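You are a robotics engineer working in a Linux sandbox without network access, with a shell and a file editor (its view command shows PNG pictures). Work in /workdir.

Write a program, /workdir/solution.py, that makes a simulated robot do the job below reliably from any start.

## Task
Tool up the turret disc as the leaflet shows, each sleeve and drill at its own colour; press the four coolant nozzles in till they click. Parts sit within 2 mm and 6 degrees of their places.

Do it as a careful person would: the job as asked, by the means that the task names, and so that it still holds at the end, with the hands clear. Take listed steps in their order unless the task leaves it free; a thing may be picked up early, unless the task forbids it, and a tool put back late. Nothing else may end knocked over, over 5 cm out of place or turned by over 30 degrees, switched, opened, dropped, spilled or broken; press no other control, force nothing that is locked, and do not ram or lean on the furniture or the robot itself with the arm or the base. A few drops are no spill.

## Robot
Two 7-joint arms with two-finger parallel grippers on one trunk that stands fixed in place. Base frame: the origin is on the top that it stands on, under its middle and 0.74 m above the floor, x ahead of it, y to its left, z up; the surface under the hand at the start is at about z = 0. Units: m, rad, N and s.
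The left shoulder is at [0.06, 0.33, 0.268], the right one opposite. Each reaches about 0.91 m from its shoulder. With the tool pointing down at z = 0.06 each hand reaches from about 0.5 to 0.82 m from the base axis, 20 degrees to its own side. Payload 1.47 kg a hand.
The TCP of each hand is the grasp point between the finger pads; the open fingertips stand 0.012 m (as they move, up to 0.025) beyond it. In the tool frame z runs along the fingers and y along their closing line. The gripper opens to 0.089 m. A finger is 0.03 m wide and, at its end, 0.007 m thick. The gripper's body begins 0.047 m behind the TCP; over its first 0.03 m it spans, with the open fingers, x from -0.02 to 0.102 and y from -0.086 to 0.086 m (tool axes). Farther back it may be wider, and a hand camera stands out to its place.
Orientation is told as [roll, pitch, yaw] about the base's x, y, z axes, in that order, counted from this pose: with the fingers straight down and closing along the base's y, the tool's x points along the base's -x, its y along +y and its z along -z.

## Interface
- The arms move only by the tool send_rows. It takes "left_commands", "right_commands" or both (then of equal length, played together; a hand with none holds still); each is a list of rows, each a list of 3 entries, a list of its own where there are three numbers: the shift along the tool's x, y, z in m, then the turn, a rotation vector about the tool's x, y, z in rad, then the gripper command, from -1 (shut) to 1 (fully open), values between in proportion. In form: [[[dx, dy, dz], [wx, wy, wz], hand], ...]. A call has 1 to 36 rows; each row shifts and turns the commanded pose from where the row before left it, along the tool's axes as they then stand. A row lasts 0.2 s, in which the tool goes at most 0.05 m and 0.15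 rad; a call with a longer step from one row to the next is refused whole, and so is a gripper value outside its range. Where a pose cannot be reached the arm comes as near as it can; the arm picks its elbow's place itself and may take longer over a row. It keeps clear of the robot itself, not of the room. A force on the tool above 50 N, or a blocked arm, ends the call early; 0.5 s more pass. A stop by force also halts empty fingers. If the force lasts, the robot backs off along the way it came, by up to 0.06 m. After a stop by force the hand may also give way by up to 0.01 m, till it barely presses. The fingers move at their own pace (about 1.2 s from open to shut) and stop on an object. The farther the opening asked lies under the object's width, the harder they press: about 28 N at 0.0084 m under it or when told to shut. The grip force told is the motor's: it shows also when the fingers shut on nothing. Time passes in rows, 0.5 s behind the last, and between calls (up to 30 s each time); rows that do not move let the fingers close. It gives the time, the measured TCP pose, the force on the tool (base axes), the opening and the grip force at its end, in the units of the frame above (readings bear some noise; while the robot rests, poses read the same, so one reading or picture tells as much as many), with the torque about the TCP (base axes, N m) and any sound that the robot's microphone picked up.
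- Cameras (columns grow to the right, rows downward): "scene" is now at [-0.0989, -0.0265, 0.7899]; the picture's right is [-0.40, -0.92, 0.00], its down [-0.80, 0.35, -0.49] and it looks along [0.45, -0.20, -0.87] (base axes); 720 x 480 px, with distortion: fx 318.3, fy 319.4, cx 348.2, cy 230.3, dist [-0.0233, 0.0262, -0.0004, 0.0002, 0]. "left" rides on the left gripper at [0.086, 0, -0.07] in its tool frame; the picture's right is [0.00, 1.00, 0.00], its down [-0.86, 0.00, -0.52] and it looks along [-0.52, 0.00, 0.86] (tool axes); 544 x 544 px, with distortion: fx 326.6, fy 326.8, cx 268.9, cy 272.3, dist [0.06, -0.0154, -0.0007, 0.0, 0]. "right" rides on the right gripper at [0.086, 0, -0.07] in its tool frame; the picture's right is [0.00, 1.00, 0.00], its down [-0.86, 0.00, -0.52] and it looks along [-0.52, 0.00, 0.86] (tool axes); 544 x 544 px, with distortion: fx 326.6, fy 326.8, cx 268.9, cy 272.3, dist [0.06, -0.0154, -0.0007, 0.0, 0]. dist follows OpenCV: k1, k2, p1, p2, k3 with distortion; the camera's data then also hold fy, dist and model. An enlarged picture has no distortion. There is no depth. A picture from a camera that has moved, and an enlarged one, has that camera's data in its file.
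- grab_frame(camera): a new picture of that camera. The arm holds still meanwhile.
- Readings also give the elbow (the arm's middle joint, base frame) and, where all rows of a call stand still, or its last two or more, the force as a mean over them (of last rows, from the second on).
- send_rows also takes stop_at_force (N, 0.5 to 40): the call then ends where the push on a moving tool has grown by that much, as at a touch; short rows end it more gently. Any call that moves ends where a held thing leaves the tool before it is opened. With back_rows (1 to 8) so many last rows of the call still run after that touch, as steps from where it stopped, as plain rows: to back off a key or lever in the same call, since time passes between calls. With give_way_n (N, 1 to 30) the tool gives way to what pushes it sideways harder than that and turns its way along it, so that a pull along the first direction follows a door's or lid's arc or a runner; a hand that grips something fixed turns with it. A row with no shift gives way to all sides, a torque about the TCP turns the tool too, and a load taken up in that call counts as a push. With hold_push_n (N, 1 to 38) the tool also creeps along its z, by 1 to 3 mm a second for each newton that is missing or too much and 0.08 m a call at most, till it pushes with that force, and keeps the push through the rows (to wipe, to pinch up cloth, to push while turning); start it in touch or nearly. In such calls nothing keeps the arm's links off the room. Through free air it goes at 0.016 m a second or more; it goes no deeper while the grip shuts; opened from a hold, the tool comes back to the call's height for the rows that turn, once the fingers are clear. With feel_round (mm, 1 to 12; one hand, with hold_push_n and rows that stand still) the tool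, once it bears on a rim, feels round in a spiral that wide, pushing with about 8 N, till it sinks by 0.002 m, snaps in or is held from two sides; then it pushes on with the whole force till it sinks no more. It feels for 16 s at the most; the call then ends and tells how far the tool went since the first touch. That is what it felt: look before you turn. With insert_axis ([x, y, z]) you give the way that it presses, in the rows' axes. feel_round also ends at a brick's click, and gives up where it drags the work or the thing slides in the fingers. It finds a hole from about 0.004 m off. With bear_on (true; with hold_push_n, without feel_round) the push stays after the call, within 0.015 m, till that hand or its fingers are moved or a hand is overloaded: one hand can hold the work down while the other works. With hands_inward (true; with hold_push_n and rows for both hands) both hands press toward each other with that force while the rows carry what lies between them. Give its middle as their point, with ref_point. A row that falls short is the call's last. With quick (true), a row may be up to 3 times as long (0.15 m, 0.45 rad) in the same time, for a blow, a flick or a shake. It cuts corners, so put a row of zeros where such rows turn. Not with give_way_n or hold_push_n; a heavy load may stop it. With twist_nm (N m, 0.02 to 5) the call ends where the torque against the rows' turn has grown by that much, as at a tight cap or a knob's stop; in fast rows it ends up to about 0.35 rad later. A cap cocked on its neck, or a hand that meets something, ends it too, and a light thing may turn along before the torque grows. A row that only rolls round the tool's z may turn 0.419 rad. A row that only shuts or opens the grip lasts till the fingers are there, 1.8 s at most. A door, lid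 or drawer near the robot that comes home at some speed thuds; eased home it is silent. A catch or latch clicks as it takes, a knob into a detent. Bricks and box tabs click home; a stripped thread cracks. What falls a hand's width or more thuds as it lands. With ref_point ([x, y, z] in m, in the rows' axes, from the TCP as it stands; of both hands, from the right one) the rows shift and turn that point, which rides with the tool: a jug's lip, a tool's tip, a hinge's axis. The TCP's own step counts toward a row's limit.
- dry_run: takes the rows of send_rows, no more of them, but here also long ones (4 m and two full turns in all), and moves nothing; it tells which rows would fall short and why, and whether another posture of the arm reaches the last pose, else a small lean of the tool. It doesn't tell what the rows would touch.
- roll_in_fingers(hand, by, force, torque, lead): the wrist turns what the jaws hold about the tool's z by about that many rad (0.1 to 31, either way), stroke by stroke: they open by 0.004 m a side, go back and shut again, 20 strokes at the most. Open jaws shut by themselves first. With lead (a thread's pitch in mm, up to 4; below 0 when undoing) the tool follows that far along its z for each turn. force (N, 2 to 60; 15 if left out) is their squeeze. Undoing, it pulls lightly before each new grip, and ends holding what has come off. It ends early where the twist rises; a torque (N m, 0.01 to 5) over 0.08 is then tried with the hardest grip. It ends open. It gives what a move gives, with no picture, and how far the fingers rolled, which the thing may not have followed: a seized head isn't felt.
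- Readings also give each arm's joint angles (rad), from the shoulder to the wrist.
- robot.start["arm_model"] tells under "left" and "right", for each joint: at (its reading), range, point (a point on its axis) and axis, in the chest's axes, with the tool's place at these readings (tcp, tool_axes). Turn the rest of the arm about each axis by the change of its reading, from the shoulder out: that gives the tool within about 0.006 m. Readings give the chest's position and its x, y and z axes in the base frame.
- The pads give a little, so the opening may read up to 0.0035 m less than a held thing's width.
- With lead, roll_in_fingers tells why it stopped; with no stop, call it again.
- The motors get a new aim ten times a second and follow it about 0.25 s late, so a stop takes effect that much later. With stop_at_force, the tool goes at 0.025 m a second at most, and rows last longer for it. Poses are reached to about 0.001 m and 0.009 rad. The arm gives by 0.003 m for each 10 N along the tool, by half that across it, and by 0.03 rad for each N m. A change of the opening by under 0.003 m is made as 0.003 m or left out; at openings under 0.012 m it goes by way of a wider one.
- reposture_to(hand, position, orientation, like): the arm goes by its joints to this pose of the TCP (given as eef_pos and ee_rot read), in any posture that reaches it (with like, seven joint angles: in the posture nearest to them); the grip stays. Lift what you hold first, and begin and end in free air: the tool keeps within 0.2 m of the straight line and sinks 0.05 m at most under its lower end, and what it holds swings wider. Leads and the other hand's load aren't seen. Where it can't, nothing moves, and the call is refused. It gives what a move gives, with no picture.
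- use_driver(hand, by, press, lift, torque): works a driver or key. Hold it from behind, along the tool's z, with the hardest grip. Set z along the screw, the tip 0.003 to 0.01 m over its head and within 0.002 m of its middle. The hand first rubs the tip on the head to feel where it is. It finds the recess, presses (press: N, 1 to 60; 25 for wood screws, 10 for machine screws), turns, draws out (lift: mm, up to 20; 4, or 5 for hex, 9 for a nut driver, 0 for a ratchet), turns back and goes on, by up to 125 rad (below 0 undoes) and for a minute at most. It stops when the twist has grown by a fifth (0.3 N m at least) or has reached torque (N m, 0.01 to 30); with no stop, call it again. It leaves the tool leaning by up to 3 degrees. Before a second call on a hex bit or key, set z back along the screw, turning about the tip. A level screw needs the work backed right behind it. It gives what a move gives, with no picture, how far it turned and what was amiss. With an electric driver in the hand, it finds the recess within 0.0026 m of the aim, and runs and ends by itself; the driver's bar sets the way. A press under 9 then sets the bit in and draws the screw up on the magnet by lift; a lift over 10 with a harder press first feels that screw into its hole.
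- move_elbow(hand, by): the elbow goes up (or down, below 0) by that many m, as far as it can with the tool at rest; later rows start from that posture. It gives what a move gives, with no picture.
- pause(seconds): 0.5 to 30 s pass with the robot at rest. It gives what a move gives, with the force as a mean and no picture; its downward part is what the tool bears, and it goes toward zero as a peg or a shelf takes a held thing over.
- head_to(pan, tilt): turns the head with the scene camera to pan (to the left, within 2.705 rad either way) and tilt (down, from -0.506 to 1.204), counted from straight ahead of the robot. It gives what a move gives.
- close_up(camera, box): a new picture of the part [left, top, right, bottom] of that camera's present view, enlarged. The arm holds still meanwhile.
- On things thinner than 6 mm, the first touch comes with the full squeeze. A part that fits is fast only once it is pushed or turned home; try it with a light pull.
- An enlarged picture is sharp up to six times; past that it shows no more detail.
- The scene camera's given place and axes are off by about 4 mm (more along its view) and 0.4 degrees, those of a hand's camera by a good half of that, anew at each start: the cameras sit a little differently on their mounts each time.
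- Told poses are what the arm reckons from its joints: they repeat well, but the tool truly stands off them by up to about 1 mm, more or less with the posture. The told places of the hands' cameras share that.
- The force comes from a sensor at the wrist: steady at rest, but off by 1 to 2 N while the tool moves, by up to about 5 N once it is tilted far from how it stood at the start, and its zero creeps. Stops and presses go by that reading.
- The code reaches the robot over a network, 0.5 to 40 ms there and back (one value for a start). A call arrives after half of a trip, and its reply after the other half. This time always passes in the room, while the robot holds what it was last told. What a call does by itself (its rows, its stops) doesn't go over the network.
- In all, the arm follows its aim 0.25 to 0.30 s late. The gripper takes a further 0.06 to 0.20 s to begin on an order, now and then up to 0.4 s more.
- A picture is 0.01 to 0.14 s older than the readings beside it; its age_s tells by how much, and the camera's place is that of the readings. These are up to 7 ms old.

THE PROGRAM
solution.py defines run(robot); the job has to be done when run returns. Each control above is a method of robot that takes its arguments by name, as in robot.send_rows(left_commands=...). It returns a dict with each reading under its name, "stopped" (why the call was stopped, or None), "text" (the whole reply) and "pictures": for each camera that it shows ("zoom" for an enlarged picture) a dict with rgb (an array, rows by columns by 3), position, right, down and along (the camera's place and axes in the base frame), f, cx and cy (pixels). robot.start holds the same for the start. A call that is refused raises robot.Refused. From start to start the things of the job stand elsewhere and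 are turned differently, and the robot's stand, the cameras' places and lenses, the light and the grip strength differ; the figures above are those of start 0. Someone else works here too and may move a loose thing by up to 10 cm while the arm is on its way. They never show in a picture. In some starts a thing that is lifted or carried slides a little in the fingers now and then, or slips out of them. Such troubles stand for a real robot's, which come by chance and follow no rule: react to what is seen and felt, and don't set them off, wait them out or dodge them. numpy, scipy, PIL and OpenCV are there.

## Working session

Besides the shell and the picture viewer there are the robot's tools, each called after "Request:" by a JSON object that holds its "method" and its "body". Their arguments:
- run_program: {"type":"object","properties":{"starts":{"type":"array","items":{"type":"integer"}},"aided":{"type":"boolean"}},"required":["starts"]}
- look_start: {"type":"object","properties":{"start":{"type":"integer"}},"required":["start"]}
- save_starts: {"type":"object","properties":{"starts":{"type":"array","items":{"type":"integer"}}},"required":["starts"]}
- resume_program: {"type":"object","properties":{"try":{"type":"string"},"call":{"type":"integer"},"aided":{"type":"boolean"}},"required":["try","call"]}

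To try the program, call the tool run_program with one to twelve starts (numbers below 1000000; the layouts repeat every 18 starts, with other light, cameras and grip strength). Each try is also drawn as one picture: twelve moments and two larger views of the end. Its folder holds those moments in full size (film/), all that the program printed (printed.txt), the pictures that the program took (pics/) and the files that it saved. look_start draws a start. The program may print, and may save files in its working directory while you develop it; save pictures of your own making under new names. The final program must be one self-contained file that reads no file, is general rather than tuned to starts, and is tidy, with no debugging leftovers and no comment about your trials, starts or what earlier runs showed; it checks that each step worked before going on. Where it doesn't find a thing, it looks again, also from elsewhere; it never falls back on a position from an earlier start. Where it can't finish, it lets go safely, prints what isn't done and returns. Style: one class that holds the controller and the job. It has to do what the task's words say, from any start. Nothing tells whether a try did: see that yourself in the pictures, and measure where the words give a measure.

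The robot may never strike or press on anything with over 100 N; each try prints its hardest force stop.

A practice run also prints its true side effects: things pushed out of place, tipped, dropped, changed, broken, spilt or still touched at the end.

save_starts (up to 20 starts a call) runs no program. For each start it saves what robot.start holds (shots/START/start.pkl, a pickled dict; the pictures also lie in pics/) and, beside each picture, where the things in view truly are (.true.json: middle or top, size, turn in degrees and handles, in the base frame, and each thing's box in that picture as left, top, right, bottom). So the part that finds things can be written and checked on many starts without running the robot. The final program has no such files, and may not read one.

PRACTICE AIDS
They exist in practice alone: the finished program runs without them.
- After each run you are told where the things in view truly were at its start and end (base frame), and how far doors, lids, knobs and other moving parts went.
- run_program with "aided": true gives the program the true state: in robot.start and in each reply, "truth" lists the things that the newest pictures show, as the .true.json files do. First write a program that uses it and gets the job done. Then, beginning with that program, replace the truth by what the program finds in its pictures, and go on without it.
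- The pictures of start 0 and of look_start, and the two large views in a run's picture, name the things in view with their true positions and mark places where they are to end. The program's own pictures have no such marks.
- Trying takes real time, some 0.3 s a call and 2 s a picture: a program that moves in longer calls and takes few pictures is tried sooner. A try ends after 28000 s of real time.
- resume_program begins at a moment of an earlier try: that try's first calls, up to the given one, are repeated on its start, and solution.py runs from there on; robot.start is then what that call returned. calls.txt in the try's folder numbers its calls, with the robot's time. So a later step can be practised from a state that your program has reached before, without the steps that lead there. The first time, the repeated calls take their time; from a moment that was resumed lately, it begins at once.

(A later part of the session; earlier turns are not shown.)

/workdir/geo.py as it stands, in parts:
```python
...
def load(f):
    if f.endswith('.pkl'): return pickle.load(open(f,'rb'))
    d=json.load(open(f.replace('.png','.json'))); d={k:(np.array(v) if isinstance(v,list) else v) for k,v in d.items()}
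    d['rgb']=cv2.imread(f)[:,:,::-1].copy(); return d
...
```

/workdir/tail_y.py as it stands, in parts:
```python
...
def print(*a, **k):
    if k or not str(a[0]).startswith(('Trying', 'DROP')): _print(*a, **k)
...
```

Request:
{"method": "run_program", "body": {"starts": [30,31,32,33,34,35,36,37,38,39,40,41]}}

```text
start 30: the program ran to its end; ended at 753 s after 566 calls; force stops 0; side effects: none; picture: runs/034_start30/film.png
truly, at the start (base frame, m): black roughing holder middle [0.333, -0.425, 0.035], turned -107.0 degrees; silver finishing holder middle [0.238, -0.023, 0.035], turned 86.0 degrees; gold threading holder middle [0.362, -0.033, 0.035], turned 86.0 degrees; boring holder middle [0.299, -0.044, 0.041], turned 86.0 degrees; boring holder middle [0.423, -0.051, 0.041], turned 86.0 degrees; boring holder middle [0.278, -0.395, 0.041], turned -107.0 degrees; boring holder middle [0.396, -0.431, 0.041], turned -107.0 degrees; green reducing sleeve middle [0.261, -0.569, 0.023], turned -91.0 degrees; machine reamer middle [0.353, 0.136, 0.063], turned -102.0 degrees; red reducing sleeve middle [0.317, -0.57, 0.023], turned -91.0 degrees; spotting drill middle [0.408, 0.124, 0.049], turned -102.0 degrees; yellow reducing sleeve middle [0.373, -0.571, 0.023], turned -91.0 degrees; core drill middle [0.463, 0.112, 0.054], turned -102.0 degrees; blue reducing sleeve middle [0.205, -0.568, 0.023], turned -91.0 degrees; stub drill middle [0.517, 0.1, 0.059], turned -102.0 degrees; coolant nozzle middle [0.204, -0.618, 0.038], turned -91.0 degrees
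truly, at the end (base frame, m): black roughing holder middle [0.242, -0.22, 0.065], turned -180.0 degrees; silver finishing holder middle [0.35, -0.332, 0.065], turned -90.0 degrees; gold threading holder middle [0.35, -0.11, 0.065], turned 90.0 degrees; orange blanking stopper middle [0.442, -0.22, 0.066], turned -90.0 degrees; boring holder middle [0.283, -0.153, 0.071], turned 135.0 degrees; boring holder middle [0.283, -0.287, 0.071], turned -134.0 degrees; boring holder middle [0.417, -0.287, 0.071], turned -45.0 degrees; boring holder middle [0.417, -0.153, 0.071], turned 45.0 degrees; green reducing sleeve middle [0.414, -0.155, 0.101], turned -21.0 degrees; machine reamer middle [0.414, -0.155, 0.137], turned -136.0 degrees; red reducing sleeve middle [0.285, -0.285, 0.101], turned -45.0 degrees; spotting drill middle [0.285, -0.285, 0.123], turned -135.0 degrees; yellow reducing sleeve middle [0.286, -0.155, 0.101], turned -22.0 degrees; core drill middle [0.286, -0.155, 0.128], turned -105.0 degrees; stub drill middle [0.416, -0.285, 0.133], turned -135.0 degrees; coolant nozzle middle [0.313, -0.257, 0.088], turned -15.0 degrees

start 31: the program ran to its end; ended at 714 s after 552 calls; force stops 0; side effects: none; picture: runs/034_start31/film.png
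truly, at the start (base frame, m): black roughing holder middle [0.273, -0.43, 0.035], turned -78.0 degrees; gold threading holder middle [0.265, -0.02, 0.035], turned 112.0 degrees; orange blanking stopper middle [0.39, -0.389, 0.036], turned -78.0 degrees; boring holder middle [0.328, -0.011, 0.041], turned 112.0 degrees; boring holder middle [0.209, -0.431, 0.041], turned -78.0 degrees; boring holder middle [0.33, -0.405, 0.041], turned -78.0 degrees; green reducing sleeve middle [0.355, -0.568, 0.023], turned -96.0 degrees; machine reamer middle [0.328, 0.134, 0.063], turned -84.0 degrees; red reducing sleeve middle [0.411, -0.574, 0.023], turned -96.0 degrees; spotting drill middle [0.384, 0.139, 0.049], turned -84.0 degrees; yellow reducing sleeve middle [0.467, -0.58, 0.023], turned -96.0 degrees; core drill middle [0.44, 0.145, 0.054], turned -84.0 degrees; blue reducing sleeve middle [0.3, -0.562, 0.023], turned -96.0 degrees; stub drill middle [0.495, 0.15, 0.059], turned -84.0 degrees; coolant nozzle middle [0.294, -0.612, 0.038], turned -96.0 degrees; coolant nozzle middle [0.35, -0.618, 0.038], turned -96.0 degrees
truly, at the end (base frame, m): black roughing holder middle [0.242, -0.22, 0.065], turned -180.0 degrees; silver finishing holder middle [0.35, -0.332, 0.065], turned -90.0 degrees; gold threading holder middle [0.35, -0.11, 0.065], turned 90.0 degrees; orange blanking stopper middle [0.442, -0.22, 0.067], turned -120.0 degrees; boring holder middle [0.283, -0.153, 0.071], turned 135.0 degrees; boring holder middle [0.283, -0.287, 0.071], turned -135.0 degrees; boring holder middle [0.417, -0.288, 0.071], turned -45.0 degrees; boring holder middle [0.417, -0.153, 0.071], turned 45.0 degrees; green reducing sleeve middle [0.415, -0.155, 0.101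], turned -47.0 degrees; machine reamer middle [0.415, -0.155, 0.137], turned -105.0 degrees; red reducing sleeve middle [0.285, -0.285, 0.101], turned -45.0 degrees; spotting drill middle [0.285, -0.285, 0.123], turned -135.0 degrees; yellow reducing sleeve middle [0.286, -0.155, 0.101], turned -15.0 degrees; core drill middle [0.286, -0.155, 0.128], turned -105.0 degrees; blue reducing sleeve middle [0.415, -0.285, 0.101], turned -45.0 degrees; stub drill middle [0.416, -0.286, 0.133], turned -135.0 degrees

start 32: the program ran to its end; ended at 706 s after 549 calls; force stops 0; side effects: none; picture: runs/034_start32/film.png
truly, at the start (base frame, m): black roughing holder middle [0.343, -0.418, 0.035], turned -72.0 degrees; silver finishing holder middle [0.286, -0.042, 0.035], turned 104.0 degrees; gold threading holder middle [0.407, -0.013, 0.035], turned 104.0 degrees; orange blanking stopper middle [0.456, -0.364, 0.036], turned -72.0 degrees; boring holder middle [0.35, -0.043, 0.041], turned 104.0 degrees; boring holder middle [0.47, -0.012, 0.041], turned 104.0 degrees; boring holder middle [0.28, -0.425, 0.041], turned -72.0 degrees; boring holder middle [0.398, -0.386, 0.041], turned -72.0 degrees; green reducing sleeve middle [0.258, -0.532, 0.023], turned -95.0 degrees; machine reamer middle [0.318, 0.118, 0.063], turned -94.0 degrees; red reducing sleeve middle [0.314, -0.537, 0.023], turned -95.0 degrees; spotting drill middle [0.374, 0.114, 0.049], turned -94.0 degrees; yellow reducing sleeve middle [0.37, -0.542, 0.023], turned -95.0 degrees; core drill middle [0.43, 0.11, 0.054], turned -94.0 degrees; blue reducing sleeve middle [0.202, -0.527, 0.023], turned -95.0 degrees; stub drill middle [0.486, 0.106, 0.059], turned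 -94.0 degrees
truly, at the end (base frame, m): black roughing holder middle [0.242, -0.22, 0.065], turned 180.0 degrees; silver finishing holder middle [0.35, -0.332, 0.065], turned -90.0 degrees; gold threading holder middle [0.35, -0.11, 0.065], turned 90.0 degrees; orange blanking stopper middle [0.442, -0.22, 0.067], turned -90.0 degrees; boring holder middle [0.283, -0.153, 0.071], turned 135.0 degrees; boring holder middle [0.283, -0.287, 0.071], turned -134.0 degrees; boring holder middle [0.417, -0.287, 0.071], turned -45.0 degrees; boring holder middle [0.417, -0.153, 0.071], turned 45.0 degrees; green reducing sleeve middle [0.415, -0.155, 0.101], turned -22.0 degrees; machine reamer middle [0.415, -0.155, 0.137], turned -135.0 degrees; red reducing sleeve middle [0.285, -0.285, 0.101], turned -45.0 degrees; spotting drill middle [0.285, -0.285, 0.123], turned -136.0 degrees; yellow reducing sleeve middle [0.285, -0.155, 0.101], turned -15.0 degrees; core drill middle [0.285, -0.155, 0.128], turned -105.0 degrees; stub drill middle [0.415, -0.285, 0.133], turned -135.0 degrees; coolant nozzle middle [0.313, -0.258, 0.088], turned -13.0 degrees

start 33: the program ran to its end; ended at 734 s after 551 calls; force stops 0; side effects: none; picture: runs/034_start33/film.png
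truly, at the start (base frame, m): black roughing holder middle [0.281, -0.434, 0.035], turned -111.0 degrees; silver finishing holder middle [0.275, -0.041, 0.035], turned 107.0 degrees; gold threading holder middle [0.393, -0.006, 0.035], turned 107.0 degrees; boring holder middle [0.339, -0.039, 0.041], turned 107.0 degrees; boring holder middle [0.457, -0.001, 0.041], turned 107.0 degrees; boring holder middle [0.228, -0.399, 0.041], turned -111.0 degrees; boring holder middle [0.344, -0.444, 0.041], turned -111.0 degrees; green reducing sleeve middle [0.29, -0.606, 0.023], turned -72.0 degrees; red reducing sleeve middle [0.343, -0.589, 0.023], turned -72.0 degrees; spotting drill middle [0.387, 0.182, 0.049], turned -118.0 degrees; yellow reducing sleeve middle [0.396, -0.572, 0.023], turned -72.0 degrees; core drill middle [0.436, 0.155, 0.054], turned -118.0 degrees; blue reducing sleeve middle [0.237, -0.624, 0.023], turned -72.0 degrees; stub drill middle [0.485, 0.129, 0.059], turned -118.0 degrees; coolant nozzle middle [0.252, -0.671, 0.038], turned -72.0 degrees; coolant nozzle middle [0.306, -0.654, 0.038], turned -72.0 degrees
truly, at the end (base frame, m): black roughing holder middle [0.242, -0.22, 0.065], turned 180.0 degrees; silver finishing holder middle [0.35, -0.332, 0.065], turned -90.0 degrees; gold threading holder middle [0.35, -0.11, 0.065], turned 90.0 degrees; orange blanking stopper middle [0.442, -0.22, 0.066], turned -90.0 degrees; boring holder middle [0.283, -0.153, 0.071], turned 135.0 degrees; boring holder middle [0.283, -0.287, 0.071], turned -134.0 degrees; boring holder middle [0.417, -0.287, 0.071], turned -44.0 degrees; boring holder middle [0.417, -0.153, 0.071], turned 45.0 degrees; green reducing sleeve middle [0.415,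 -0.155, 0.101], turned 15.0 degrees; machine reamer middle [0.415, -0.155, 0.137], turned -165.0 degrees; red reducing sleeve middle [0.285, -0.285, 0.101], turned -16.0 degrees; spotting drill middle [0.285, -0.285, 0.123], turned -164.0 degrees; core drill middle [0.285, -0.155, 0.128], turned -135.0 degrees; blue reducing sleeve middle [0.416, -0.286, 0.101], turned -15.0 degrees; stub drill middle [0.416, -0.286, 0.133], turned -165.0 degrees; coolant nozzle middle [0.387, -0.258, 0.088], turned -12.0 degrees

start 34: the program ran to its end; ended at 695 s after 525 calls; force stops 0; side effects: none; picture: runs/034_start34/film.png
truly, at the start (base frame, m): black roughing holder middle [0.293, -0.457, 0.035], turned -89.0 degrees; silver finishing holder middle [0.246, 0.013, 0.035], turned 88.0 degrees; gold threading holder middle [0.37, 0.007, 0.035], turned 88.0 degrees; orange blanking stopper middle [0.417, -0.44, 0.036], turned -89.0 degrees; boring holder middle [0.308, -0.006, 0.041], turned 88.0 degrees; boring holder middle [0.432, -0.01, 0.041], turned 88.0 degrees; boring holder middle [0.231, -0.445, 0.041], turned -89.0 degrees; boring holder middle [0.355, -0.443, 0.041], turned -89.0 degrees; green reducing sleeve middle [0.251, -0.608, 0.023], turned -58.0 degrees; machine reamer middle [0.307, 0.135, 0.063], turned -96.0 degrees; red reducing sleeve middle [0.298, -0.579, 0.023], turned -58.0 degrees; spotting drill middle [0.363, 0.129, 0.049], turned -96.0 degrees; yellow reducing sleeve middle [0.346, -0.55, 0.023], turned -58.0 degrees; core drill middle [0.419, 0.124, 0.054], turned -96.0 degrees; blue reducing sleeve middle [0.203, -0.638, 0.023], turned -58.0 degrees; stub drill middle [0.474, 0.118, 0.059], turned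 -96.0 degrees
truly, at the end (base frame, m): black roughing holder middle [0.242, -0.22, 0.065], turned -180.0 degrees; silver finishing holder middle [0.35, -0.332, 0.065], turned -90.0 degrees; gold threading holder middle [0.35, -0.11, 0.065], turned 90.0 degrees; orange blanking stopper middle [0.442, -0.22, 0.066], turned -90.0 degrees; boring holder middle [0.283, -0.153, 0.071], turned 135.0 degrees; boring holder middle [0.283, -0.287, 0.071], turned -136.0 degrees; boring holder middle [0.417, -0.287, 0.071], turned -45.0 degrees; boring holder middle [0.417, -0.153, 0.071], turned 45.0 degrees; green reducing sleeve middle [0.415, -0.155, 0.101], turned 14.0 degrees; machine reamer middle [0.415, -0.155, 0.137], turned -137.0 degrees; red reducing sleeve middle [0.285, -0.285, 0.101], turned -15.0 degrees; spotting drill middle [0.285, -0.285, 0.123], turned -135.0 degrees; yellow reducing sleeve middle [0.285, -0.155, 0.101], turned 15.0 degrees; core drill middle [0.286, -0.155, 0.128], turned -105.0 degrees; stub drill middle [0.416, -0.285, 0.133], turned -135.0 degrees; coolant nozzle middle [0.313, -0.258, 0.088], turned 15.0 degrees

start 35: the program ran to its end; ended at 707 s after 546 calls; force stops 0; side effects: none; picture: runs/034_start35/film.png
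truly, at the start (base frame, m): black roughing holder middle [0.293, -0.43, 0.035], turned -98.0 degrees; silver finishing holder middle [0.296, -0.022, 0.035], turned 86.0 degrees; gold threading holder middle [0.419, -0.032, 0.035], turned 86.0 degrees; orange blanking stopper middle [0.418, -0.431, 0.036], turned -98.0 degrees; boring holder middle [0.356, -0.043, 0.041], turned 86.0 degrees; boring holder middle [0.48, -0.051, 0.041], turned 86.0 degrees; boring holder middle [0.233, -0.408, 0.041], turned -98.0 degrees; boring holder middle [0.356, -0.426, 0.041], turned -98.0 degrees; green reducing sleeve middle [0.474, -0.568, 0.023], turned -127.0 degrees; machine reamer middle [0.346, 0.112, 0.063], turned -73.0 degrees; red reducing sleeve middle [0.519, -0.602, 0.023], turned -127.0 degrees; spotting drill middle [0.399, 0.128, 0.049], turned -73.0 degrees; yellow reducing sleeve middle [0.564, -0.636, 0.023], turned -127.0 degrees; core drill middle [0.453, 0.145, 0.054], turned -73.0 degrees; blue reducing sleeve middle [0.429, -0.535, 0.023], turned -127.0 degrees; stub drill middle [0.506, 0.162, 0.059], turned -73.0 degrees
truly, at the end (base frame, m): black roughing holder middle [0.242, -0.22, 0.065], turned -180.0 degrees; silver finishing holder middle [0.35, -0.332, 0.065], turned -90.0 degrees; gold threading holder middle [0.35, -0.11, 0.065], turned 90.0 degrees; orange blanking stopper middle [0.442, -0.22, 0.066], turned -90.0 degrees; boring holder middle [0.283, -0.153, 0.071], turned 134.0 degrees; boring holder middle [0.283, -0.287, 0.071], turned -135.0 degrees; boring holder middle [0.417, -0.287, 0.071], turned -45.0 degrees; boring holder middle [0.417, -0.153, 0.071], turned 45.0 degrees; green reducing sleeve middle [0.415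, -0.155, 0.101], turned -76.0 degrees; machine reamer middle [0.414, -0.155, 0.137], turned -105.0 degrees; red reducing sleeve middle [0.285, -0.285, 0.101], turned -75.0 degrees; spotting drill middle [0.285, -0.285, 0.123], turned -104.0 degrees; yellow reducing sleeve middle [0.285, -0.155, 0.101], turned -46.0 degrees; core drill middle [0.285, -0.155, 0.128], turned -75.0 degrees; blue reducing sleeve middle [0.415, -0.285, 0.101], turned -105.0 degrees; stub drill middle [0.415, -0.285, 0.133], turned -105.0 degrees

start 36: the program ran to its end; ended at 692 s after 541 calls; force stops 0; side effects: none; picture: runs/034_start36/film.png
truly, at the start (base frame, m): black roughing holder middle [0.303, -0.418, 0.035], turned -84.0 degrees; silver finishing holder middle [0.172, -0.054, 0.035], turned 97.0 degrees; gold threading holder middle [0.295, -0.039, 0.035], turned 97.0 degrees; orange blanking stopper middle [0.425, -0.388, 0.036], turned -84.0 degrees; boring holder middle [0.236, -0.062, 0.041], turned 97.0 degrees; boring holder middle [0.359, -0.046, 0.041], turned 97.0 degrees; boring holder middle [0.24, -0.412, 0.041], turned -84.0 degrees; boring holder middle [0.363, -0.398, 0.041], turned -84.0 degrees; green reducing sleeve middle [0.204, -0.543, 0.023], turned -87.0 degrees; machine reamer middle [0.224, 0.071, 0.063], turned -73.0 degrees; red reducing sleeve middle [0.26, -0.54, 0.023], turned -87.0 degrees; spotting drill middle [0.277, 0.088, 0.049], turned -73.0 degrees; yellow reducing sleeve middle [0.316, -0.536, 0.023], turned -87.0 degrees; core drill middle [0.331, 0.104, 0.054], turned -73.0 degrees; blue reducing sleeve middle [0.148, -0.546, 0.023], turned -87.0 degrees; stub drill middle [0.384, 0.121,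 0.059], turned -73.0 degrees
truly, at the end (base frame, m): black roughing holder middle [0.242, -0.22, 0.065], turned -180.0 degrees; silver finishing holder middle [0.35, -0.332, 0.065], turned -90.0 degrees; gold threading holder middle [0.35, -0.11, 0.065], turned 90.0 degrees; orange blanking stopper middle [0.442, -0.22, 0.066], turned -90.0 degrees; boring holder middle [0.283, -0.153, 0.071], turned 135.0 degrees; boring holder middle [0.283, -0.287, 0.071], turned -134.0 degrees; boring holder middle [0.417, -0.287, 0.071], turned -44.0 degrees; boring holder middle [0.417, -0.153, 0.071], turned 45.0 degrees; green reducing sleeve middle [0.414, -0.155, 0.101], turned -12.0 degrees; machine reamer middle [0.414, -0.155, 0.137], turned -105.0 degrees; red reducing sleeve middle [0.285, -0.286, 0.101], turned -15.0 degrees; spotting drill middle [0.286, -0.286, 0.123], turned -135.0 degrees; yellow reducing sleeve middle [0.286, -0.155, 0.101], turned -15.0 degrees; core drill middle [0.286, -0.155, 0.128], turned -105.0 degrees; blue reducing sleeve middle [0.415, -0.285, 0.101], turned -15.0 degrees; stub drill middle [0.416, -0.286, 0.133], turned -105.0 degrees

start 37: the program ran to its end; ended at 426 s after 239 calls; force stops 0; side effects: none; picture: runs/034_start37/film.png
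truly, at the start (base frame, m): black roughing holder middle [0.435, -0.278, 0.035], turned -47.0 degrees; silver finishing holder middle [0.142, -0.012, 0.035], turned 122.0 degrees; gold threading holder middle [0.248, 0.052, 0.035], turned 122.0 degrees; orange blanking stopper middle [0.515, -0.182, 0.036], turned -47.0 degrees; boring holder middle [0.203, 0.007, 0.041], turned 122.0 degrees; boring holder middle [0.308, 0.073, 0.041], turned 122.0 degrees; boring holder middle [0.381, -0.311, 0.041], turned -47.0 degrees; boring holder middle [0.472, -0.227, 0.041], turned -47.0 degrees; green reducing sleeve middle [0.646, -0.304, 0.023], turned -36.0 degrees; machine reamer middle [0.02, 0.114, 0.063], turned -47.0 degrees; red reducing sleeve middle [0.679, -0.259, 0.023], turned -36.0 degrees; spotting drill middle [0.062, 0.152, 0.049], turned -47.0 degrees; yellow reducing sleeve middle [0.712, -0.214, 0.023], turned -36.0 degrees; core drill middle [0.103, 0.19, 0.054], turned -47.0 degrees; blue reducing sleeve middle [0.613, -0.349, 0.023], turned -36.0 degrees; stub drill middle [0.144, 0.228, 0.059], turned -47.0 degrees
truly, at the end (base frame, m): black roughing holder middle [0.438, -0.281, 0.035], turned -49.0 degrees; silver finishing holder middle [0.142, -0.012, 0.035], turned 122.0 degrees; gold threading holder middle [0.248, 0.052, 0.035], turned 122.0 degrees; orange blanking stopper middle [0.521, -0.187, 0.036], turned -49.0 degrees; boring holder middle [0.203, 0.007, 0.041], turned 122.0 degrees; boring holder middle [0.308, 0.073, 0.041], turned 122.0 degrees; boring holder middle [0.383, -0.312, 0.041], turned -49.0 degrees; boring holder middle [0.478, -0.231, 0.041], turned -47.0 degrees; green reducing sleeve middle [0.646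, -0.304, 0.023], turned -36.0 degrees; machine reamer middle [0.02, 0.114, 0.063], turned -47.0 degrees; red reducing sleeve middle [0.679, -0.259, 0.023], turned -36.0 degrees; spotting drill middle [0.062, 0.152, 0.049], turned -47.0 degrees; yellow reducing sleeve middle [0.712, -0.214, 0.023], turned -36.0 degrees; core drill middle [0.103, 0.19, 0.054], turned -47.0 degrees; blue reducing sleeve middle [0.613, -0.349, 0.023], turned -36.0 degrees; stub drill middle [0.144, 0.228, 0.059], turned -47.0 degrees
DROP nozzle [-0.245  0.158  0.138]
Trying again, as the nozzle slipped out of the fingers.
Stopped, as neither hand can move the nozzle. Not done: nozzle, stopper, gold holder, silver holder, black holder, boring holder, boring holder, boring holder, boring holder, red sleeve, yellow sleeve, blue sleeve, green sleeve, red drill, yellow drill, blue drill, green drill.

start 38: the program ran to its end; ended at 736 s after 554 calls; force stops 0; side effects: none; picture: runs/034_start38/film.png
truly, at the start (base frame, m): black roughing holder middle [0.241, -0.395, 0.035], turned -115.0 degrees; silver finishing holder middle [0.162, 0.049, 0.035], turned 83.0 degrees; gold threading holder middle [0.285, 0.033, 0.035], turned 83.0 degrees; orange blanking stopper middle [0.359, -0.434, 0.036], turned -115.0 degrees; boring holder middle [0.222, 0.025, 0.041], turned 83.0 degrees; boring holder middle [0.345, 0.011, 0.041], turned 83.0 degrees; boring holder middle [0.19, -0.356, 0.041], turned -115.0 degrees; boring holder middle [0.302, -0.41, 0.041], turned -115.0 degrees; green reducing sleeve middle [0.377, -0.597, 0.023], turned -92.0 degrees; machine reamer middle [0.388, 0.139, 0.063], turned -90.0 degrees; red reducing sleeve middle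 [0.433, -0.599, 0.023], turned -92.0 degrees; spotting drill middle [0.444, 0.139, 0.049], turned -90.0 degrees; yellow reducing sleeve middle [0.489, -0.6, 0.023], turned -92.0 degrees; core drill middle [0.5, 0.139, 0.054], turned -90.0 degrees; blue reducing sleeve middle [0.321, -0.596, 0.023], turned -92.0 degrees; stub drill middle [0.556, 0.139, 0.059], turned -90.0 degrees
truly, at the end (base frame, m): black roughing holder middle [0.242, -0.22, 0.065], turned -180.0 degrees; silver finishing holder middle [0.35, -0.332, 0.065], turned -90.0 degrees; gold threading holder middle [0.35, -0.11, 0.065], turned 90.0 degrees; orange blanking stopper middle [0.442, -0.22, 0.067], turned 90.0 degrees; boring holder middle [0.283, -0.153, 0.071], turned 135.0 degrees; boring holder middle [0.283, -0.287, 0.071], turned -134.0 degrees; boring holder middle [0.417, -0.287, 0.071], turned -45.0 degrees; boring holder middle [0.417, -0.153, 0.071], turned 45.0 degrees; green reducing sleeve middle [0.415, -0.155, 0.101], turned -14.0 degrees; machine reamer middle [0.415, -0.155, 0.137], turned -104.0 degrees; red reducing sleeve middle [0.285, -0.285, 0.101], turned -47.0 degrees; spotting drill middle [0.285, -0.285, 0.123], turned -133.0 degrees; yellow reducing sleeve middle [0.285, -0.155, 0.101], turned -15.0 degrees; core drill middle [0.285, -0.155, 0.128], turned -100.0 degrees; blue reducing sleeve middle [0.415, -0.285, 0.101], turned -50.0 degrees; stub drill middle [0.415, -0.286, 0.133], turned -135.0 degrees

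start 39: the program ran to its end; ended at 716 s after 539 calls; force stops 0; side effects: none; picture: runs/034_start39/film.png
truly, at the start (base frame, m): black roughing holder middle [0.224, -0.438, 0.035], turned -79.0 degrees; silver finishing holder middle [0.301, -0.036, 0.035], turned 88.0 degrees; gold threading holder middle [0.425, -0.042, 0.035], turned 88.0 degrees; orange blanking stopper middle [0.343, -0.399, 0.036], turned -79.0 degrees; boring holder middle [0.362, -0.055, 0.041], turned 88.0 degrees; boring holder middle [0.486, -0.059, 0.041], turned 88.0 degrees; boring holder middle [0.16, -0.437, 0.041], turned -79.0 degrees; boring holder middle [0.282, -0.413, 0.041], turned -79.0 degrees; green reducing sleeve middle [0.425, -0.568, 0.023], turned -107.0 degrees; machine reamer middle [0.37, 0.164, 0.063], turned -123.0 degrees; red reducing sleeve middle [0.479, -0.585, 0.023], turned -107.0 degrees; spotting drill middle [0.417, 0.134, 0.049], turned -123.0 degrees; yellow reducing sleeve middle [0.532, -0.601, 0.023], turned -107.0 degrees; core drill middle [0.464, 0.103, 0.054], turned -123.0 degrees; blue reducing sleeve middle [0.372, -0.551, 0.023], turned -107.0 degrees; stub drill middle [0.511, 0.072, 0.059], turned -123.0 degrees
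truly, at the end (base frame, m): black roughing holder middle [0.242, -0.22, 0.065], turned -180.0 degrees; silver finishing holder middle [0.35, -0.332, 0.065], turned -90.0 degrees; gold threading holder middle [0.35, -0.11, 0.065], turned 90.0 degrees; orange blanking stopper middle [0.442, -0.22, 0.067], turned -90.0 degrees; boring holder middle [0.283, -0.153, 0.071], turned 135.0 degrees; boring holder middle [0.283, -0.287, 0.071], turned -135.0 degrees; boring holder middle [0.417, -0.287, 0.071], turned -45.0 degrees; boring holder middle [0.417, -0.153, 0.071], turned 45.0 degrees; green reducing sleeve middle [0.415, -0.155, 0.101], turned -45.0 degrees; machine reamer middle [0.415, -0.155, 0.137], turned -165.0 degrees; spotting drill middle [0.285, -0.285, 0.123], turned -165.0 degrees; core drill middle [0.285, -0.155, 0.128], turned -135.0 degrees; stub drill middle [0.416, -0.285, 0.133], turned -165.0 degrees; coolant nozzle middle [0.388, -0.183, 0.088], turned -45.0 degrees; right holder carrier middle [0.251, -0.416, 0.02], turned -79.0 degrees

start 40: the program ran to its end; ended at 765 s after 596 calls; force stops 0; side effects: none; picture: runs/034_start40/film.png
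truly, at the start (base frame, m): black roughing holder middle [0.243, -0.447, 0.035], turned -71.0 degrees; silver finishing holder middle [0.217, 0.0, 0.035], turned 98.0 degrees; gold threading holder middle [0.34, 0.014, 0.035], turned 98.0 degrees; orange blanking stopper middle [0.355, -0.392, 0.036], turned -71.0 degrees; boring holder middle [0.28, -0.009, 0.041], turned 98.0 degrees; boring holder middle [0.403, 0.008, 0.041], turned 98.0 degrees; boring holder middle [0.18, -0.455, 0.041], turned -71.0 degrees; boring holder middle [0.297, -0.415, 0.041], turned -71.0 degrees; green reducing sleeve middle [0.342, -0.585, 0.023], turned -81.0 degrees; machine reamer middle [0.401, 0.112, 0.063], turned -81.0 degrees; red reducing sleeve middle [0.397, -0.576, 0.023], turned -81.0 degrees; spotting drill middle [0.456, 0.12, 0.049], turned -81.0 degrees; yellow reducing sleeve middle [0.453, -0.568, 0.023], turned -81.0 degrees; core drill middle [0.512, 0.129, 0.054], turned -81.0 degrees; blue reducing sleeve middle [0.287, -0.593, 0.023], turned -81.0 degrees; stub drill middle [0.567, 0.138, 0.059], turned -81.0 degrees
truly, at the end (base frame, m): black roughing holder middle [0.242, -0.22, 0.065], turned -180.0 degrees; silver finishing holder middle [0.35, -0.332, 0.065], turned -90.0 degrees; gold threading holder middle [0.35, -0.11, 0.065], turned 90.0 degrees; orange blanking stopper middle [0.442, -0.22, 0.066], turned -90.0 degrees; boring holder middle [0.283, -0.153, 0.071], turned 135.0 degrees; boring holder middle [0.283, -0.287, 0.071], turned -135.0 degrees; boring holder middle [0.417, -0.287, 0.071], turned -45.0 degrees; boring holder middle [0.417, -0.153, 0.071], turned 45.0 degrees; green reducing sleeve middle [0.415, -0.155, 0.101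], turned -17.0 degrees; machine reamer middle [0.416, -0.155, 0.137], turned -105.0 degrees; red reducing sleeve middle [0.285, -0.285, 0.101], turned -45.0 degrees; spotting drill middle [0.285, -0.285, 0.123], turned -110.0 degrees; yellow reducing sleeve middle [0.285, -0.155, 0.101], turned -16.0 degrees; core drill middle [0.285, -0.155, 0.128], turned -94.0 degrees; blue reducing sleeve middle [0.416, -0.285, 0.101], turned -15.0 degrees; stub drill middle [0.416, -0.285, 0.133], turned -104.0 degrees
DROP yellow drill [-0.     0.001  0.159]
Trying again, as the yellow drill slipped out of the fingers.

start 41: the program ran to its end; ended at 721 s after 543 calls; force stops 0; side effects: none; picture: runs/034_start41/film.png
truly, at the start (base frame, m): black roughing holder middle [0.264, -0.448, 0.035], turned -101.0 degrees; gold threading holder middle [0.361, -0.029, 0.035], turned 77.0 degrees; orange blanking stopper middle [0.388, -0.456, 0.036], turned -101.0 degrees; boring holder middle [0.297, -0.029, 0.041], turned 77.0 degrees; boring holder middle [0.418, -0.058, 0.041], turned 77.0 degrees; boring holder middle [0.205, -0.424, 0.041], turned -101.0 degrees; boring holder middle [0.327, -0.447, 0.041], turned -101.0 degrees; green reducing sleeve middle [0.41, -0.582, 0.023], turned -102.0 degrees; machine reamer middle [0.165, 0.112, 0.063], turned -77.0 degrees; red reducing sleeve middle [0.464, -0.594, 0.023], turned -102.0 degrees; yellow reducing sleeve middle [0.519, -0.606, 0.023], turned -102.0 degrees; blue reducing sleeve middle [0.355, -0.57, 0.023], turned -102.0 degrees; stub drill middle [0.328, 0.15, 0.059], turned -77.0 degrees; coolant nozzle middle [0.344, -0.619, 0.038], turned -102.0 degrees; coolant nozzle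 middle [0.399, -0.631, 0.038], turned -102.0 degrees; coolant nozzle middle [0.454, -0.643, 0.038], turned -102.0 degrees
truly, at the end (base frame, m): black roughing holder middle [0.242, -0.22, 0.065], turned 180.0 degrees; silver finishing holder middle [0.35, -0.332, 0.065], turned -90.0 degrees; gold threading holder middle [0.35, -0.11, 0.065], turned 90.0 degrees; orange blanking stopper middle [0.442, -0.22, 0.066], turned -90.0 degrees; boring holder middle [0.283, -0.153, 0.071], turned 136.0 degrees; boring holder middle [0.283, -0.287, 0.071], turned -135.0 degrees; boring holder middle [0.417, -0.287, 0.071], turned -45.0 degrees; boring holder middle [0.417, -0.153, 0.071], turned 45.0 degrees; green reducing sleeve middle [0.416, -0.155, 0.101], turned -45.0 degrees; machine reamer middle [0.416, -0.155, 0.137], turned -135.0 degrees; red reducing sleeve middle [0.285, -0.285, 0.101], turned -45.0 degrees; spotting drill middle [0.285, -0.285, 0.123], turned -135.0 degrees; yellow reducing sleeve middle [0.286, -0.155, 0.101], turned -45.0 degrees; core drill middle [0.286, -0.155, 0.128], turned -105.0 degrees; stub drill middle [0.416, -0.285, 0.133], turned -135.0 degrees; coolant nozzle middle [0.313, -0.258, 0.088], turned -33.0 degrees
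```

```bash
cd /workdir; tail -22 runs/034_start37/log.txt | cut -c1-220; ls runs/034_start37; grep "free" runs/034_start37/log.txt | cut -c1-400
```

```text
[260s c181 v38] press [ 0.2 -0.4 -0.6] [-0.3 -0.1 10.3] True
[261s c182 v38] press [-0.2 -0.4 -0.9] [-1.3 -1.  14.2] True
[262s c183 v38] pushed True [-0.64 -0.68 -0.11 -2.    2.    2.73]
[264s c186 v39] fit disc 547 0.78 [ 0.06 -0.09 -0.23  1.82  5.15  2.47]
[264s c186 v39] fit nozzle 164 0.93 [-0.04  0.14  0.35 11.35  7.33  0.  ]
[264s c186 v39] sits 0.93 [-0.   0.1  0.5 11.4  7.3  0. ]
[264s c187 v39] ===== nozzle right to disc [ 0.12  0.7   0.05  5.52 -0.    0.  ] [ 0.77  0.38  0.1   5.51  0.   -0.  ] 0 0.015 0.0
[269s c190 v40] fit rack 474 0.81 [ 0.02  0.12 -0.18 -0.37  4.48 -0.69]
[269s c190 v40] fit nozzle 165 0.9 [ 0.2   0.06  0.    0.   -0.    0.  ]
[272s c192 v40] down None [-0.2  0.3  0. ] [ 0.07  0.11 -0.08  1.   -2.    3.12]
[273s c193 v40] shut 0.0147 [-0.1  0.3  0.1] [ 0.07  0.11 -0.08  1.   -2.    3.12]
[278s c196 v40] DROP nozzle tool [ 0.5072 -0.0856  0.1649] home [ 0.75249228 -0.24366188  0.02654121] stopped in row 11 (right hand): the held thing left the tool; the commanded pose is now the measured one
[278s c196 v40] TROUBLE the nozzle slipped out of the fingers
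[283s c200 v41] respot orange carrier [-0.008 -0.004  0.002 -0.     0.    -0.   ]
[283s c201 v42] fit orange carrier 1662 0.75 [ 0.04 -0.02 -0.08 -0.95  4.1  -0.97]
[283s c202 v43] fit orange carrier 1662 0.77 [ 8.02  3.64 -1.8  -0.41  4.67 -1.48]
[295s c208 v45] spotted nozzle [ 0.507 -0.086  0.05 ] 0.1 0.46 [ 0.535 -0.018  0.065  0.321 -0.842 -0.757]
[331s c214 v47] confirmed -0.0 0.21 [ 0.543 -0.016  0.078  0.373 -0.754 -0.726] 0.68
[352s c224 v50] spotted nozzle [ 0.422 -0.086  0.11 ] -0.0 0.24 [ 0.512 -0.089  0.153 -0.074 -0.239 -0.268]
[385s c230 v52] spotted nozzle [ 0.507 -0.171  0.05 ] 0.36 0.75 [ 0.542 -0.069  0.007 -0.383 -1.567 -1.036]
[414s c236 v54] confirmed 0.36 0.76 [ 0.541 -0.07   0.007 -0.388 -1.613 -1.043] 0.01
[426s c239 v54] real time 460.93109822273254 cpu 96.113581117
calls.txt
film
film.png
fits
log.txt
pics
printed.txt
replies.txt
search_047.jpg
search_047.pkl
search_048.jpg
search_048.pkl
search_050.jpg
search_050.pkl
search_054.jpg
search_054.pkl
solution.py
states
[66s c27 v10] free [[0.49, -0.41, 0.0], [0.37, -0.46, 0.0], [0.29, -0.54, 0.0], [0.48, -0.52, 0.0], [0.4, -0.6, 0.0], [0.51, -0.67, 0.0]]
```

View /workdir/runs/034_start37/search_054.jpg

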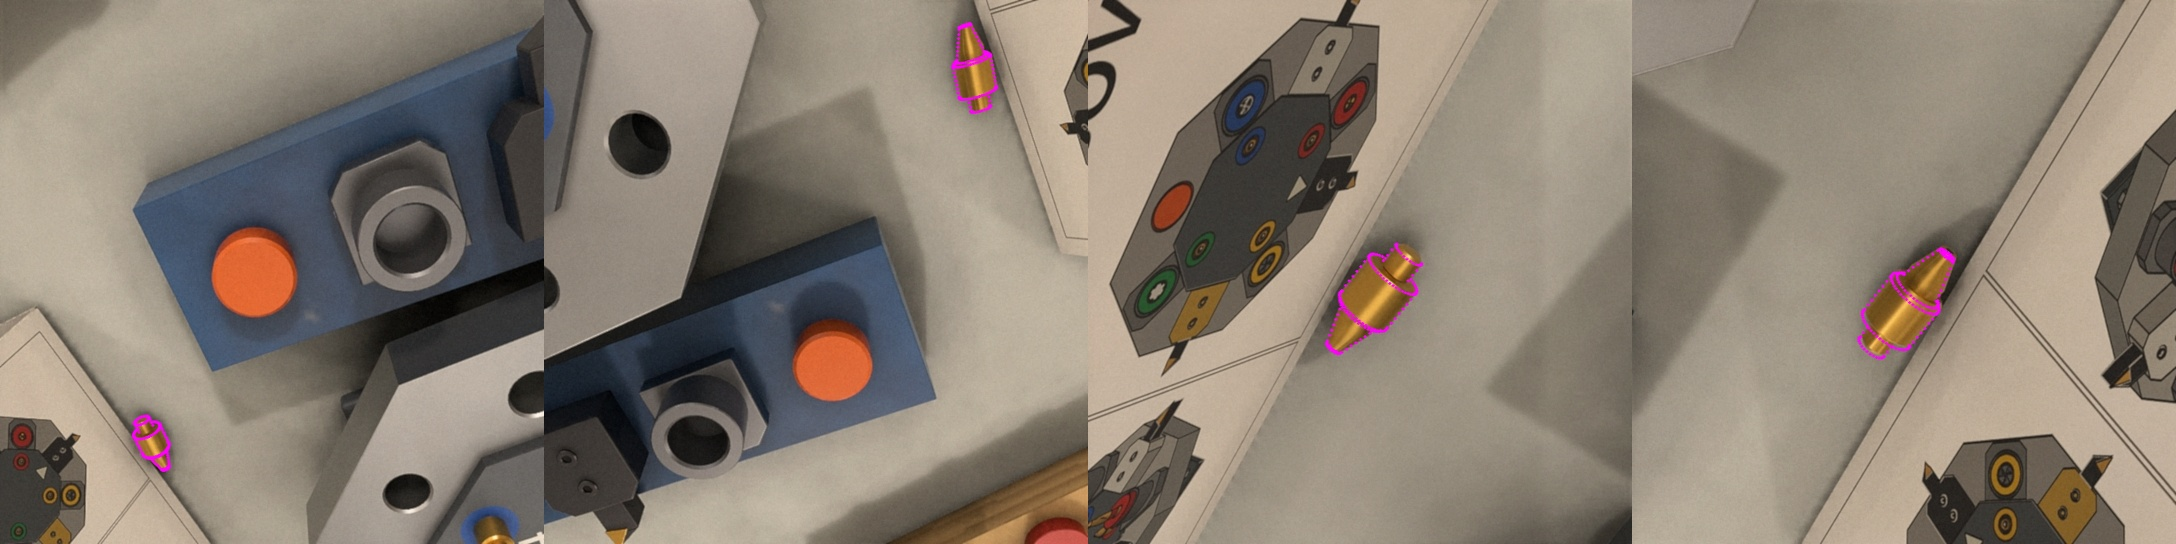

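```bash
cd /workdir && python3 t_plan.py runs/034_start37/search_054.pkl; ls runs/033_start16/search_*.pkl | tr '\n' ' '; grep -v "fall short" runs/033_start16/log.txt | grep -B8 LOST | cut -c1-200
```

```text
runs/034_start37/search_054.pkl nozzle up 0.01 [ 0.541 -0.07   0.007] free 6
   !! neither hand can move the nozzle
   t 0.7
runs/033_start16/search_020.pkl runs/033_start16/search_028.pkl runs/033_start16/search_036.pkl runs/033_start16/search_055.pkl runs/033_start16/search_063.pkl runs/033_start16/search_074.pkl runs/033_start16/search_084.pkl runs/033_start16/search_095.pkl runs/033_start16/search_099.pkl runs/033_start16/search_121.pkl runs/033_start16/search_125.pkl runs/033_start16/search_137.pkl runs/033_start16/search_176.pkl runs/033_start16/search_197.pkl runs/033_start16/search_199.pkl runs/033_start16/search_215.pkl [569s c332 v77] press [ 0.9  0.  -0.8] [ 0.1  0.2 13.4] True
[570s c333 v77] press [ 0.3  0.6 -0.9] [-0.5  0.  18.1] True
[571s c334 v77] press [ 0.3  0.5 -0.9] [-2.2  0.6 22.2] True
[572s c335 v77] press [-0.5  0.2 -1.1] [-1.9 -0.7 26.1] True
[573s c336 v77] pushed True [ 0.21 -0.54 -1.36  4.   -0.01 -2.55]
[576s c339 v78] fit disc 668 0.64 [-0.39 -0.35  0.53 -1.54 -0.04  0.23]
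[576s c339 v78] fit nozzle 165 0.92 [-0.3   0.14 -0.72 -3.48 -0.87 -0.  ]
[576s c339 v78] sits 0.92 [-0.3  0.1  0.6 -3.5 -0.9  0. ]
[576s c339 v78] LOST neither hand can move the nozzle
```

```bash
cd /workdir && cat t_find.py; python3 - <<'EOF'
import pickle,glob,numpy as np
np.set_printoptions(suppress=True,precision=3,linewidth=200)
for run,lo,hi,key in (('033_start11',55,150,'nozzle'),('033_start14',70,195,'gold'),('033_start14',965,1060,'boring')):
    seen=set()
    for f in sorted(glob.glob(f'runs/{run}/search_*.pkl'),key=lambda f:int(f.split('_')[-1][:-4])):
        n=int(f.split('_')[-1][:-4])
        if not lo<=n<=hi: continue
        d=pickle.load(open(f,'rb'))
        if not seen: print(run,'last',d['last'][:3,3], 'leaflet',d['fixtures'].get('leaflet',np.eye(4))[:2,3])
        seen.add(0)
        t=d['truth']
        items=[x for v in t.values() for x in v] if isinstance(t,dict) else t
        for x in items:
            if isinstance(x,dict) and key in x.get('name',''):
                k=(x['name'],tuple(np.round(x.get('middle',x.get('top')),2)))
                if k not in seen: seen.add(k); print('  ',n,d['place'],x['name'],x.get('middle'),x.get('size'))
EOF
```

```text
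"""offline: the finder's first stage (and second where recorded) on recorded searches"""
from t_plan import *
def prep(d):
    V=[Record(**v) for v in d['views']]
    for v in V: v.rgb=v.rgb.astype(np.float32); v.image=cv2.GaussianBlur(v.rgb,(0,0),0.7)*(120/max(np.percentile(v.rgb,75),20))
    return V
class F(TurretJob):
    def unwind(s): pass
    def views_of(s,*a): return s.V.pop(0) if s.V else []
    def note(s,*w):
        if w[0] in('spotted','confirmed'): s.out.append(w)
if __name__=='__main__':
  for path in sys.argv[1:]:
    j,part,d=load(path); j.__class__=F; V=prep(d); j.V=[V[:2],V[2:4]]; j.out=[]
    slot=part.home.pose@part.slot
    if len(V)<2 or d['pose'] is not None and np.linalg.norm((d['pose']-slot)[:3,3])<0.003: continue
    t=time.time(); pose=j.spot_part(part,d['place'])
    s=' '.join(f"{w[0][:4]} {w[-3 if w[0]=='spotted' else 1]:.2f}/{w[-2 if w[0]=='spotted' else 2]:.2f}" for w in j.out)
    at=j.out[0][-1][:3] if j.out else None
    m=lambda p: moved(p,part.shape.middle)
    print(path[5:-4].replace('search_',''),part.name,s,at,'old',None if d['pose'] is None else d['pose'][:3,3],
          'diff',None if pose is None or d['pose'] is None else (round(np.linalg.norm(m(pose)-m(d['pose']))*1000,1),round(pose[:3,2]@d['pose'][:3,2],2)),'t',round(time.time()-t),flush=True)
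033_start11 last [ 0.437 -0.261  0.138] leaflet [ 0.601 -0.317]Traceback (most recent call last):
  File "<stdin>", line 15, in <module>
    return _wrapfunc(a, 'round', decimals=decimals, out=out)
    return _wrapit(obj, method, *args, **kwds)
    result = getattr(arr, method)(*args, **kwds)
TypeError: unsupported operand type(s) for *: 'NoneType' and 'float'
```

```bash
cd /workdir && cat > t_lost.py <<'EOF'
"""where the lost part truly was, in an aided run: t_lost.py RUN LO HI KEY"""
import pickle,glob,numpy as np,sys
np.set_printoptions(suppress=True,precision=3,linewidth=200)
run,lo,hi,key=sys.argv[1],int(sys.argv[2]),int(sys.argv[3]),sys.argv[4]
seen=set()
for f in sorted(glob.glob(f'runs/{run}/search_*.pkl'),key=lambda f:int(f.split('_')[-1][:-4])):
    n=int(f.split('_')[-1][:-4])
    if not lo<=n<=hi: continue
    d=pickle.load(open(f,'rb'))
    if not seen: print(run,'last',d['last'][:3,3], 'leaflet',d['fixtures'].get('leaflet',np.eye(4))[:2,3])
    seen.add(0)
    t=d['truth']
    items=[x for v in t.values() for x in v] if isinstance(t,dict) else t
    for x in items:
        if isinstance(x,dict) and key in x.get('name',''):
            p=next(v for k,v in x.items() if isinstance(v,list) and len(v)==3)
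            k=(x['name'],tuple(np.round(p,2)))
            if k not in seen: seen.add(k); print('  ',n,d['place'],x['name'],p)
EOF
python3 t_lost.py 033_start11 55 150 nozzle; python3 t_lost.py 033_start14 70 195 gold;  python3 t_lost.py 033_start14 965 1060 boring
```

```text
033_start11 last [ 0.437 -0.261  0.138] leaflet [ 0.601 -0.317]
   56 [ 0.437 -0.176] coolant nozzle [0.313, -0.257, 0.088]
   56 [ 0.437 -0.176] coolant nozzle [0.313, -0.183, 0.088]
   56 [ 0.437 -0.176] coolant nozzle [0.388, -0.258, 0.088]
033_start14 last [ 0.351 -0.128  0.136] leaflet [ 0.646 -0.223]
   71 [ 0.351 -0.043] gold threading holder [0.406, 0.057, 0.029]
033_start14 last [ 0.285 -0.285  0.138] leaflet [ 0.646 -0.223]
   966 [ 0.285 -0.285] boring holder [0.35, -0.043, 0.041]
   966 [ 0.285 -0.285] boring holder [0.176, -0.36, 0.03]
   966 [ 0.285 -0.285] boring holder [0.281, -0.428, 0.041]
   966 [ 0.285 -0.285] boring holder [0.398, -0.387, 0.041]
```

```bash
cd /workdir && grep -v "fall short" runs/033_start14/log.txt | grep -E "spotted|confirmed" | awk 'NR<=45' | cut -c1-150 | grep -B0 -A1 -E "0\.042|-0\.043" | head -30; grep -E "spotted|confirmed" runs/033_start14/log.txt | grep -A1 -E "boring holder \[ 0\.(2 +|115) -0\.(37|285)" | cut -c1-150 | head -12
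```

```text
[565s c332 v71] spotted gold holder [ 0.351 -0.043  0.05 ] -0.0 0.2 [ 0.344 -0.128  0.132 -0.224 -0.114  1.702]
[608s c338 v73] spotted gold holder [ 0.436 -0.128  0.05 ] -0.0 0.21 [ 0.376 -0.145  0.162  0.169  0.043  1.745]
--
[691s c350 v77] spotted gold holder [ 0.266 -0.043  0.05 ] 0.0 0.54 [ 0.346 -0.133  0.154  0.044 -0.074  1.57 ]
[734s c356 v79] spotted gold holder [ 0.436 -0.213  0.11 ] -0.0 0.33 [ 0.353 -0.117  0.117 -0.074  0.073  1.571]
[776s c362 v81] spotted gold holder [ 0.436 -0.043  0.05 ] -0.0 0.0 [ 0.351 -0.128  0.136  0.001  0.001  1.578]
[816s c368 v83] spotted gold holder [ 0.181 -0.128  0.05 ] -0.0 0.0 [ 0.351 -0.128  0.136  0.001  0.001  1.578]
--
[883s c380 v87] spotted gold holder [0.351 0.042 0.05 ] -0.0 0.0 [ 0.351 -0.128  0.136  0.001  0.001  1.578]
[926s c386 v89] spotted gold holder [ 0.521 -0.128  0.05 ] -0.0 0.0 [ 0.351 -0.128  0.136  0.001  0.001  1.578]
--
[994s c398 v93] spotted gold holder [ 0.181 -0.043  0.05 ] -0.0 0.0 [ 0.351 -0.128  0.136  0.001  0.001  1.578]
[1028s c404 v95] spotted gold holder [ 0.266 -0.298  0.11 ] -0.0 0.0 [ 0.351 -0.128  0.136  0.001  0.001  1.578]
[1069s c410 v97] spotted gold holder [0.266 0.042 0.05 ] -0.0 0.0 [ 0.351 -0.128  0.136  0.001  0.001  1.578]
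[1113s c416 v99] spotted gold holder [ 0.436 -0.298  0.11 ] -0.0 0.0 [ 0.351 -0.128  0.136  0.001  0.001  1.578]
[1154s c422 v101] spotted gold holder [0.436 0.042 0.05 ] -0.0 0.0 [ 0.351 -0.128  0.136  0.001  0.001  1.578]
[1202s c430 v103] spotted gold holder [ 0.521 -0.213  0.05 ] -0.0 0.0 [ 0.351 -0.128  0.136  0.001  0.001  1.578]
[1243s c436 v105] spotted gold holder [ 0.521 -0.043  0.05 ] -0.0 0.0 [ 0.351 -0.128  0.136  0.001  0.001  1.578]
[1284s c442 v107] spotted gold holder [0.181 0.042 0.05 ] -0.0 0.0 [ 0.351 -0.128  0.136  0.001  0.001  1.578]
[1313s c448 v109] spotted gold holder [ 0.521 -0.298  0.05 ] -0.0 0.0 [ 0.351 -0.128  0.136  0.001  0.001  1.578]
[1354s c454 v111] spotted gold holder [0.521 0.042 0.05 ] -0.0 0.0 [ 0.351 -0.128  0.136  0.001  0.001  1.578]
[1399s c463 v114] spotted gold holder [ 0.351 -0.383  0.05 ] -0.0 0.0 [ 0.351 -0.128  0.136  0.001  0.001  1.578]
--
[1570s c490 v123] spotted gold holder [ 0.606 -0.043  0.05 ] 0.04 0.46 [ 0.597 -0.11   0.133  1.508  0.372 -2.436]
[1611s c496 v125] spotted gold holder [ 0.266 -0.383  0.05 ] -0.0 0.0 [ 0.351 -0.128  0.136  0.001  0.001  1.578]
--
[1987s c583 v151] spotted gold holder [ 0.351 -0.043  0.05 ] -0.0 0.11 [ 0.353 -0.123  0.138 -0.083  0.072  1.458]
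[2029s c589 v153] spotted gold holder [ 0.436 -0.128  0.05 ] -0.0 0.23 [ 0.351 -0.119  0.126 -0.018  0.156  1.614]
--
[2108s c605 v157] spotted gold holder [ 0.266 -0.043  0.05 ] -0.0 0.0 [ 0.351 -0.128  0.136  0.001  0.001  1.578]
```

```bash
cd /workdir && python3 - <<'EOF'
import pickle,glob,numpy as np,cv2
ims=[cv2.imread('runs/033_start14/search_101.jpg')[:,:1088]]
for f in sorted(glob.glob('runs/033_start14/search_*.pkl')):
    n=int(f.split('_')[-1][:-4])
    if 965<=n<=1060:
        d=pickle.load(open(f,'rb'))
        if np.linalg.norm(d['place']-(0.176,-0.36))<0.09: print(n,d['place'],len(d['views']))
        if np.linalg.norm(d['place']-(0.176,-0.36))<0.04 and len(d['views'])>1: ims.append(cv2.imread(f[:-3]+'jpg')[:,:1088])
cv2.imwrite('v/a.png',np.vstack(ims))
EOF
```

```text
1029 [ 0.19988649 -0.28458259] 1
969 [ 0.19988649 -0.28458259] 1
976 [ 0.19988649 -0.36958259] 1
```

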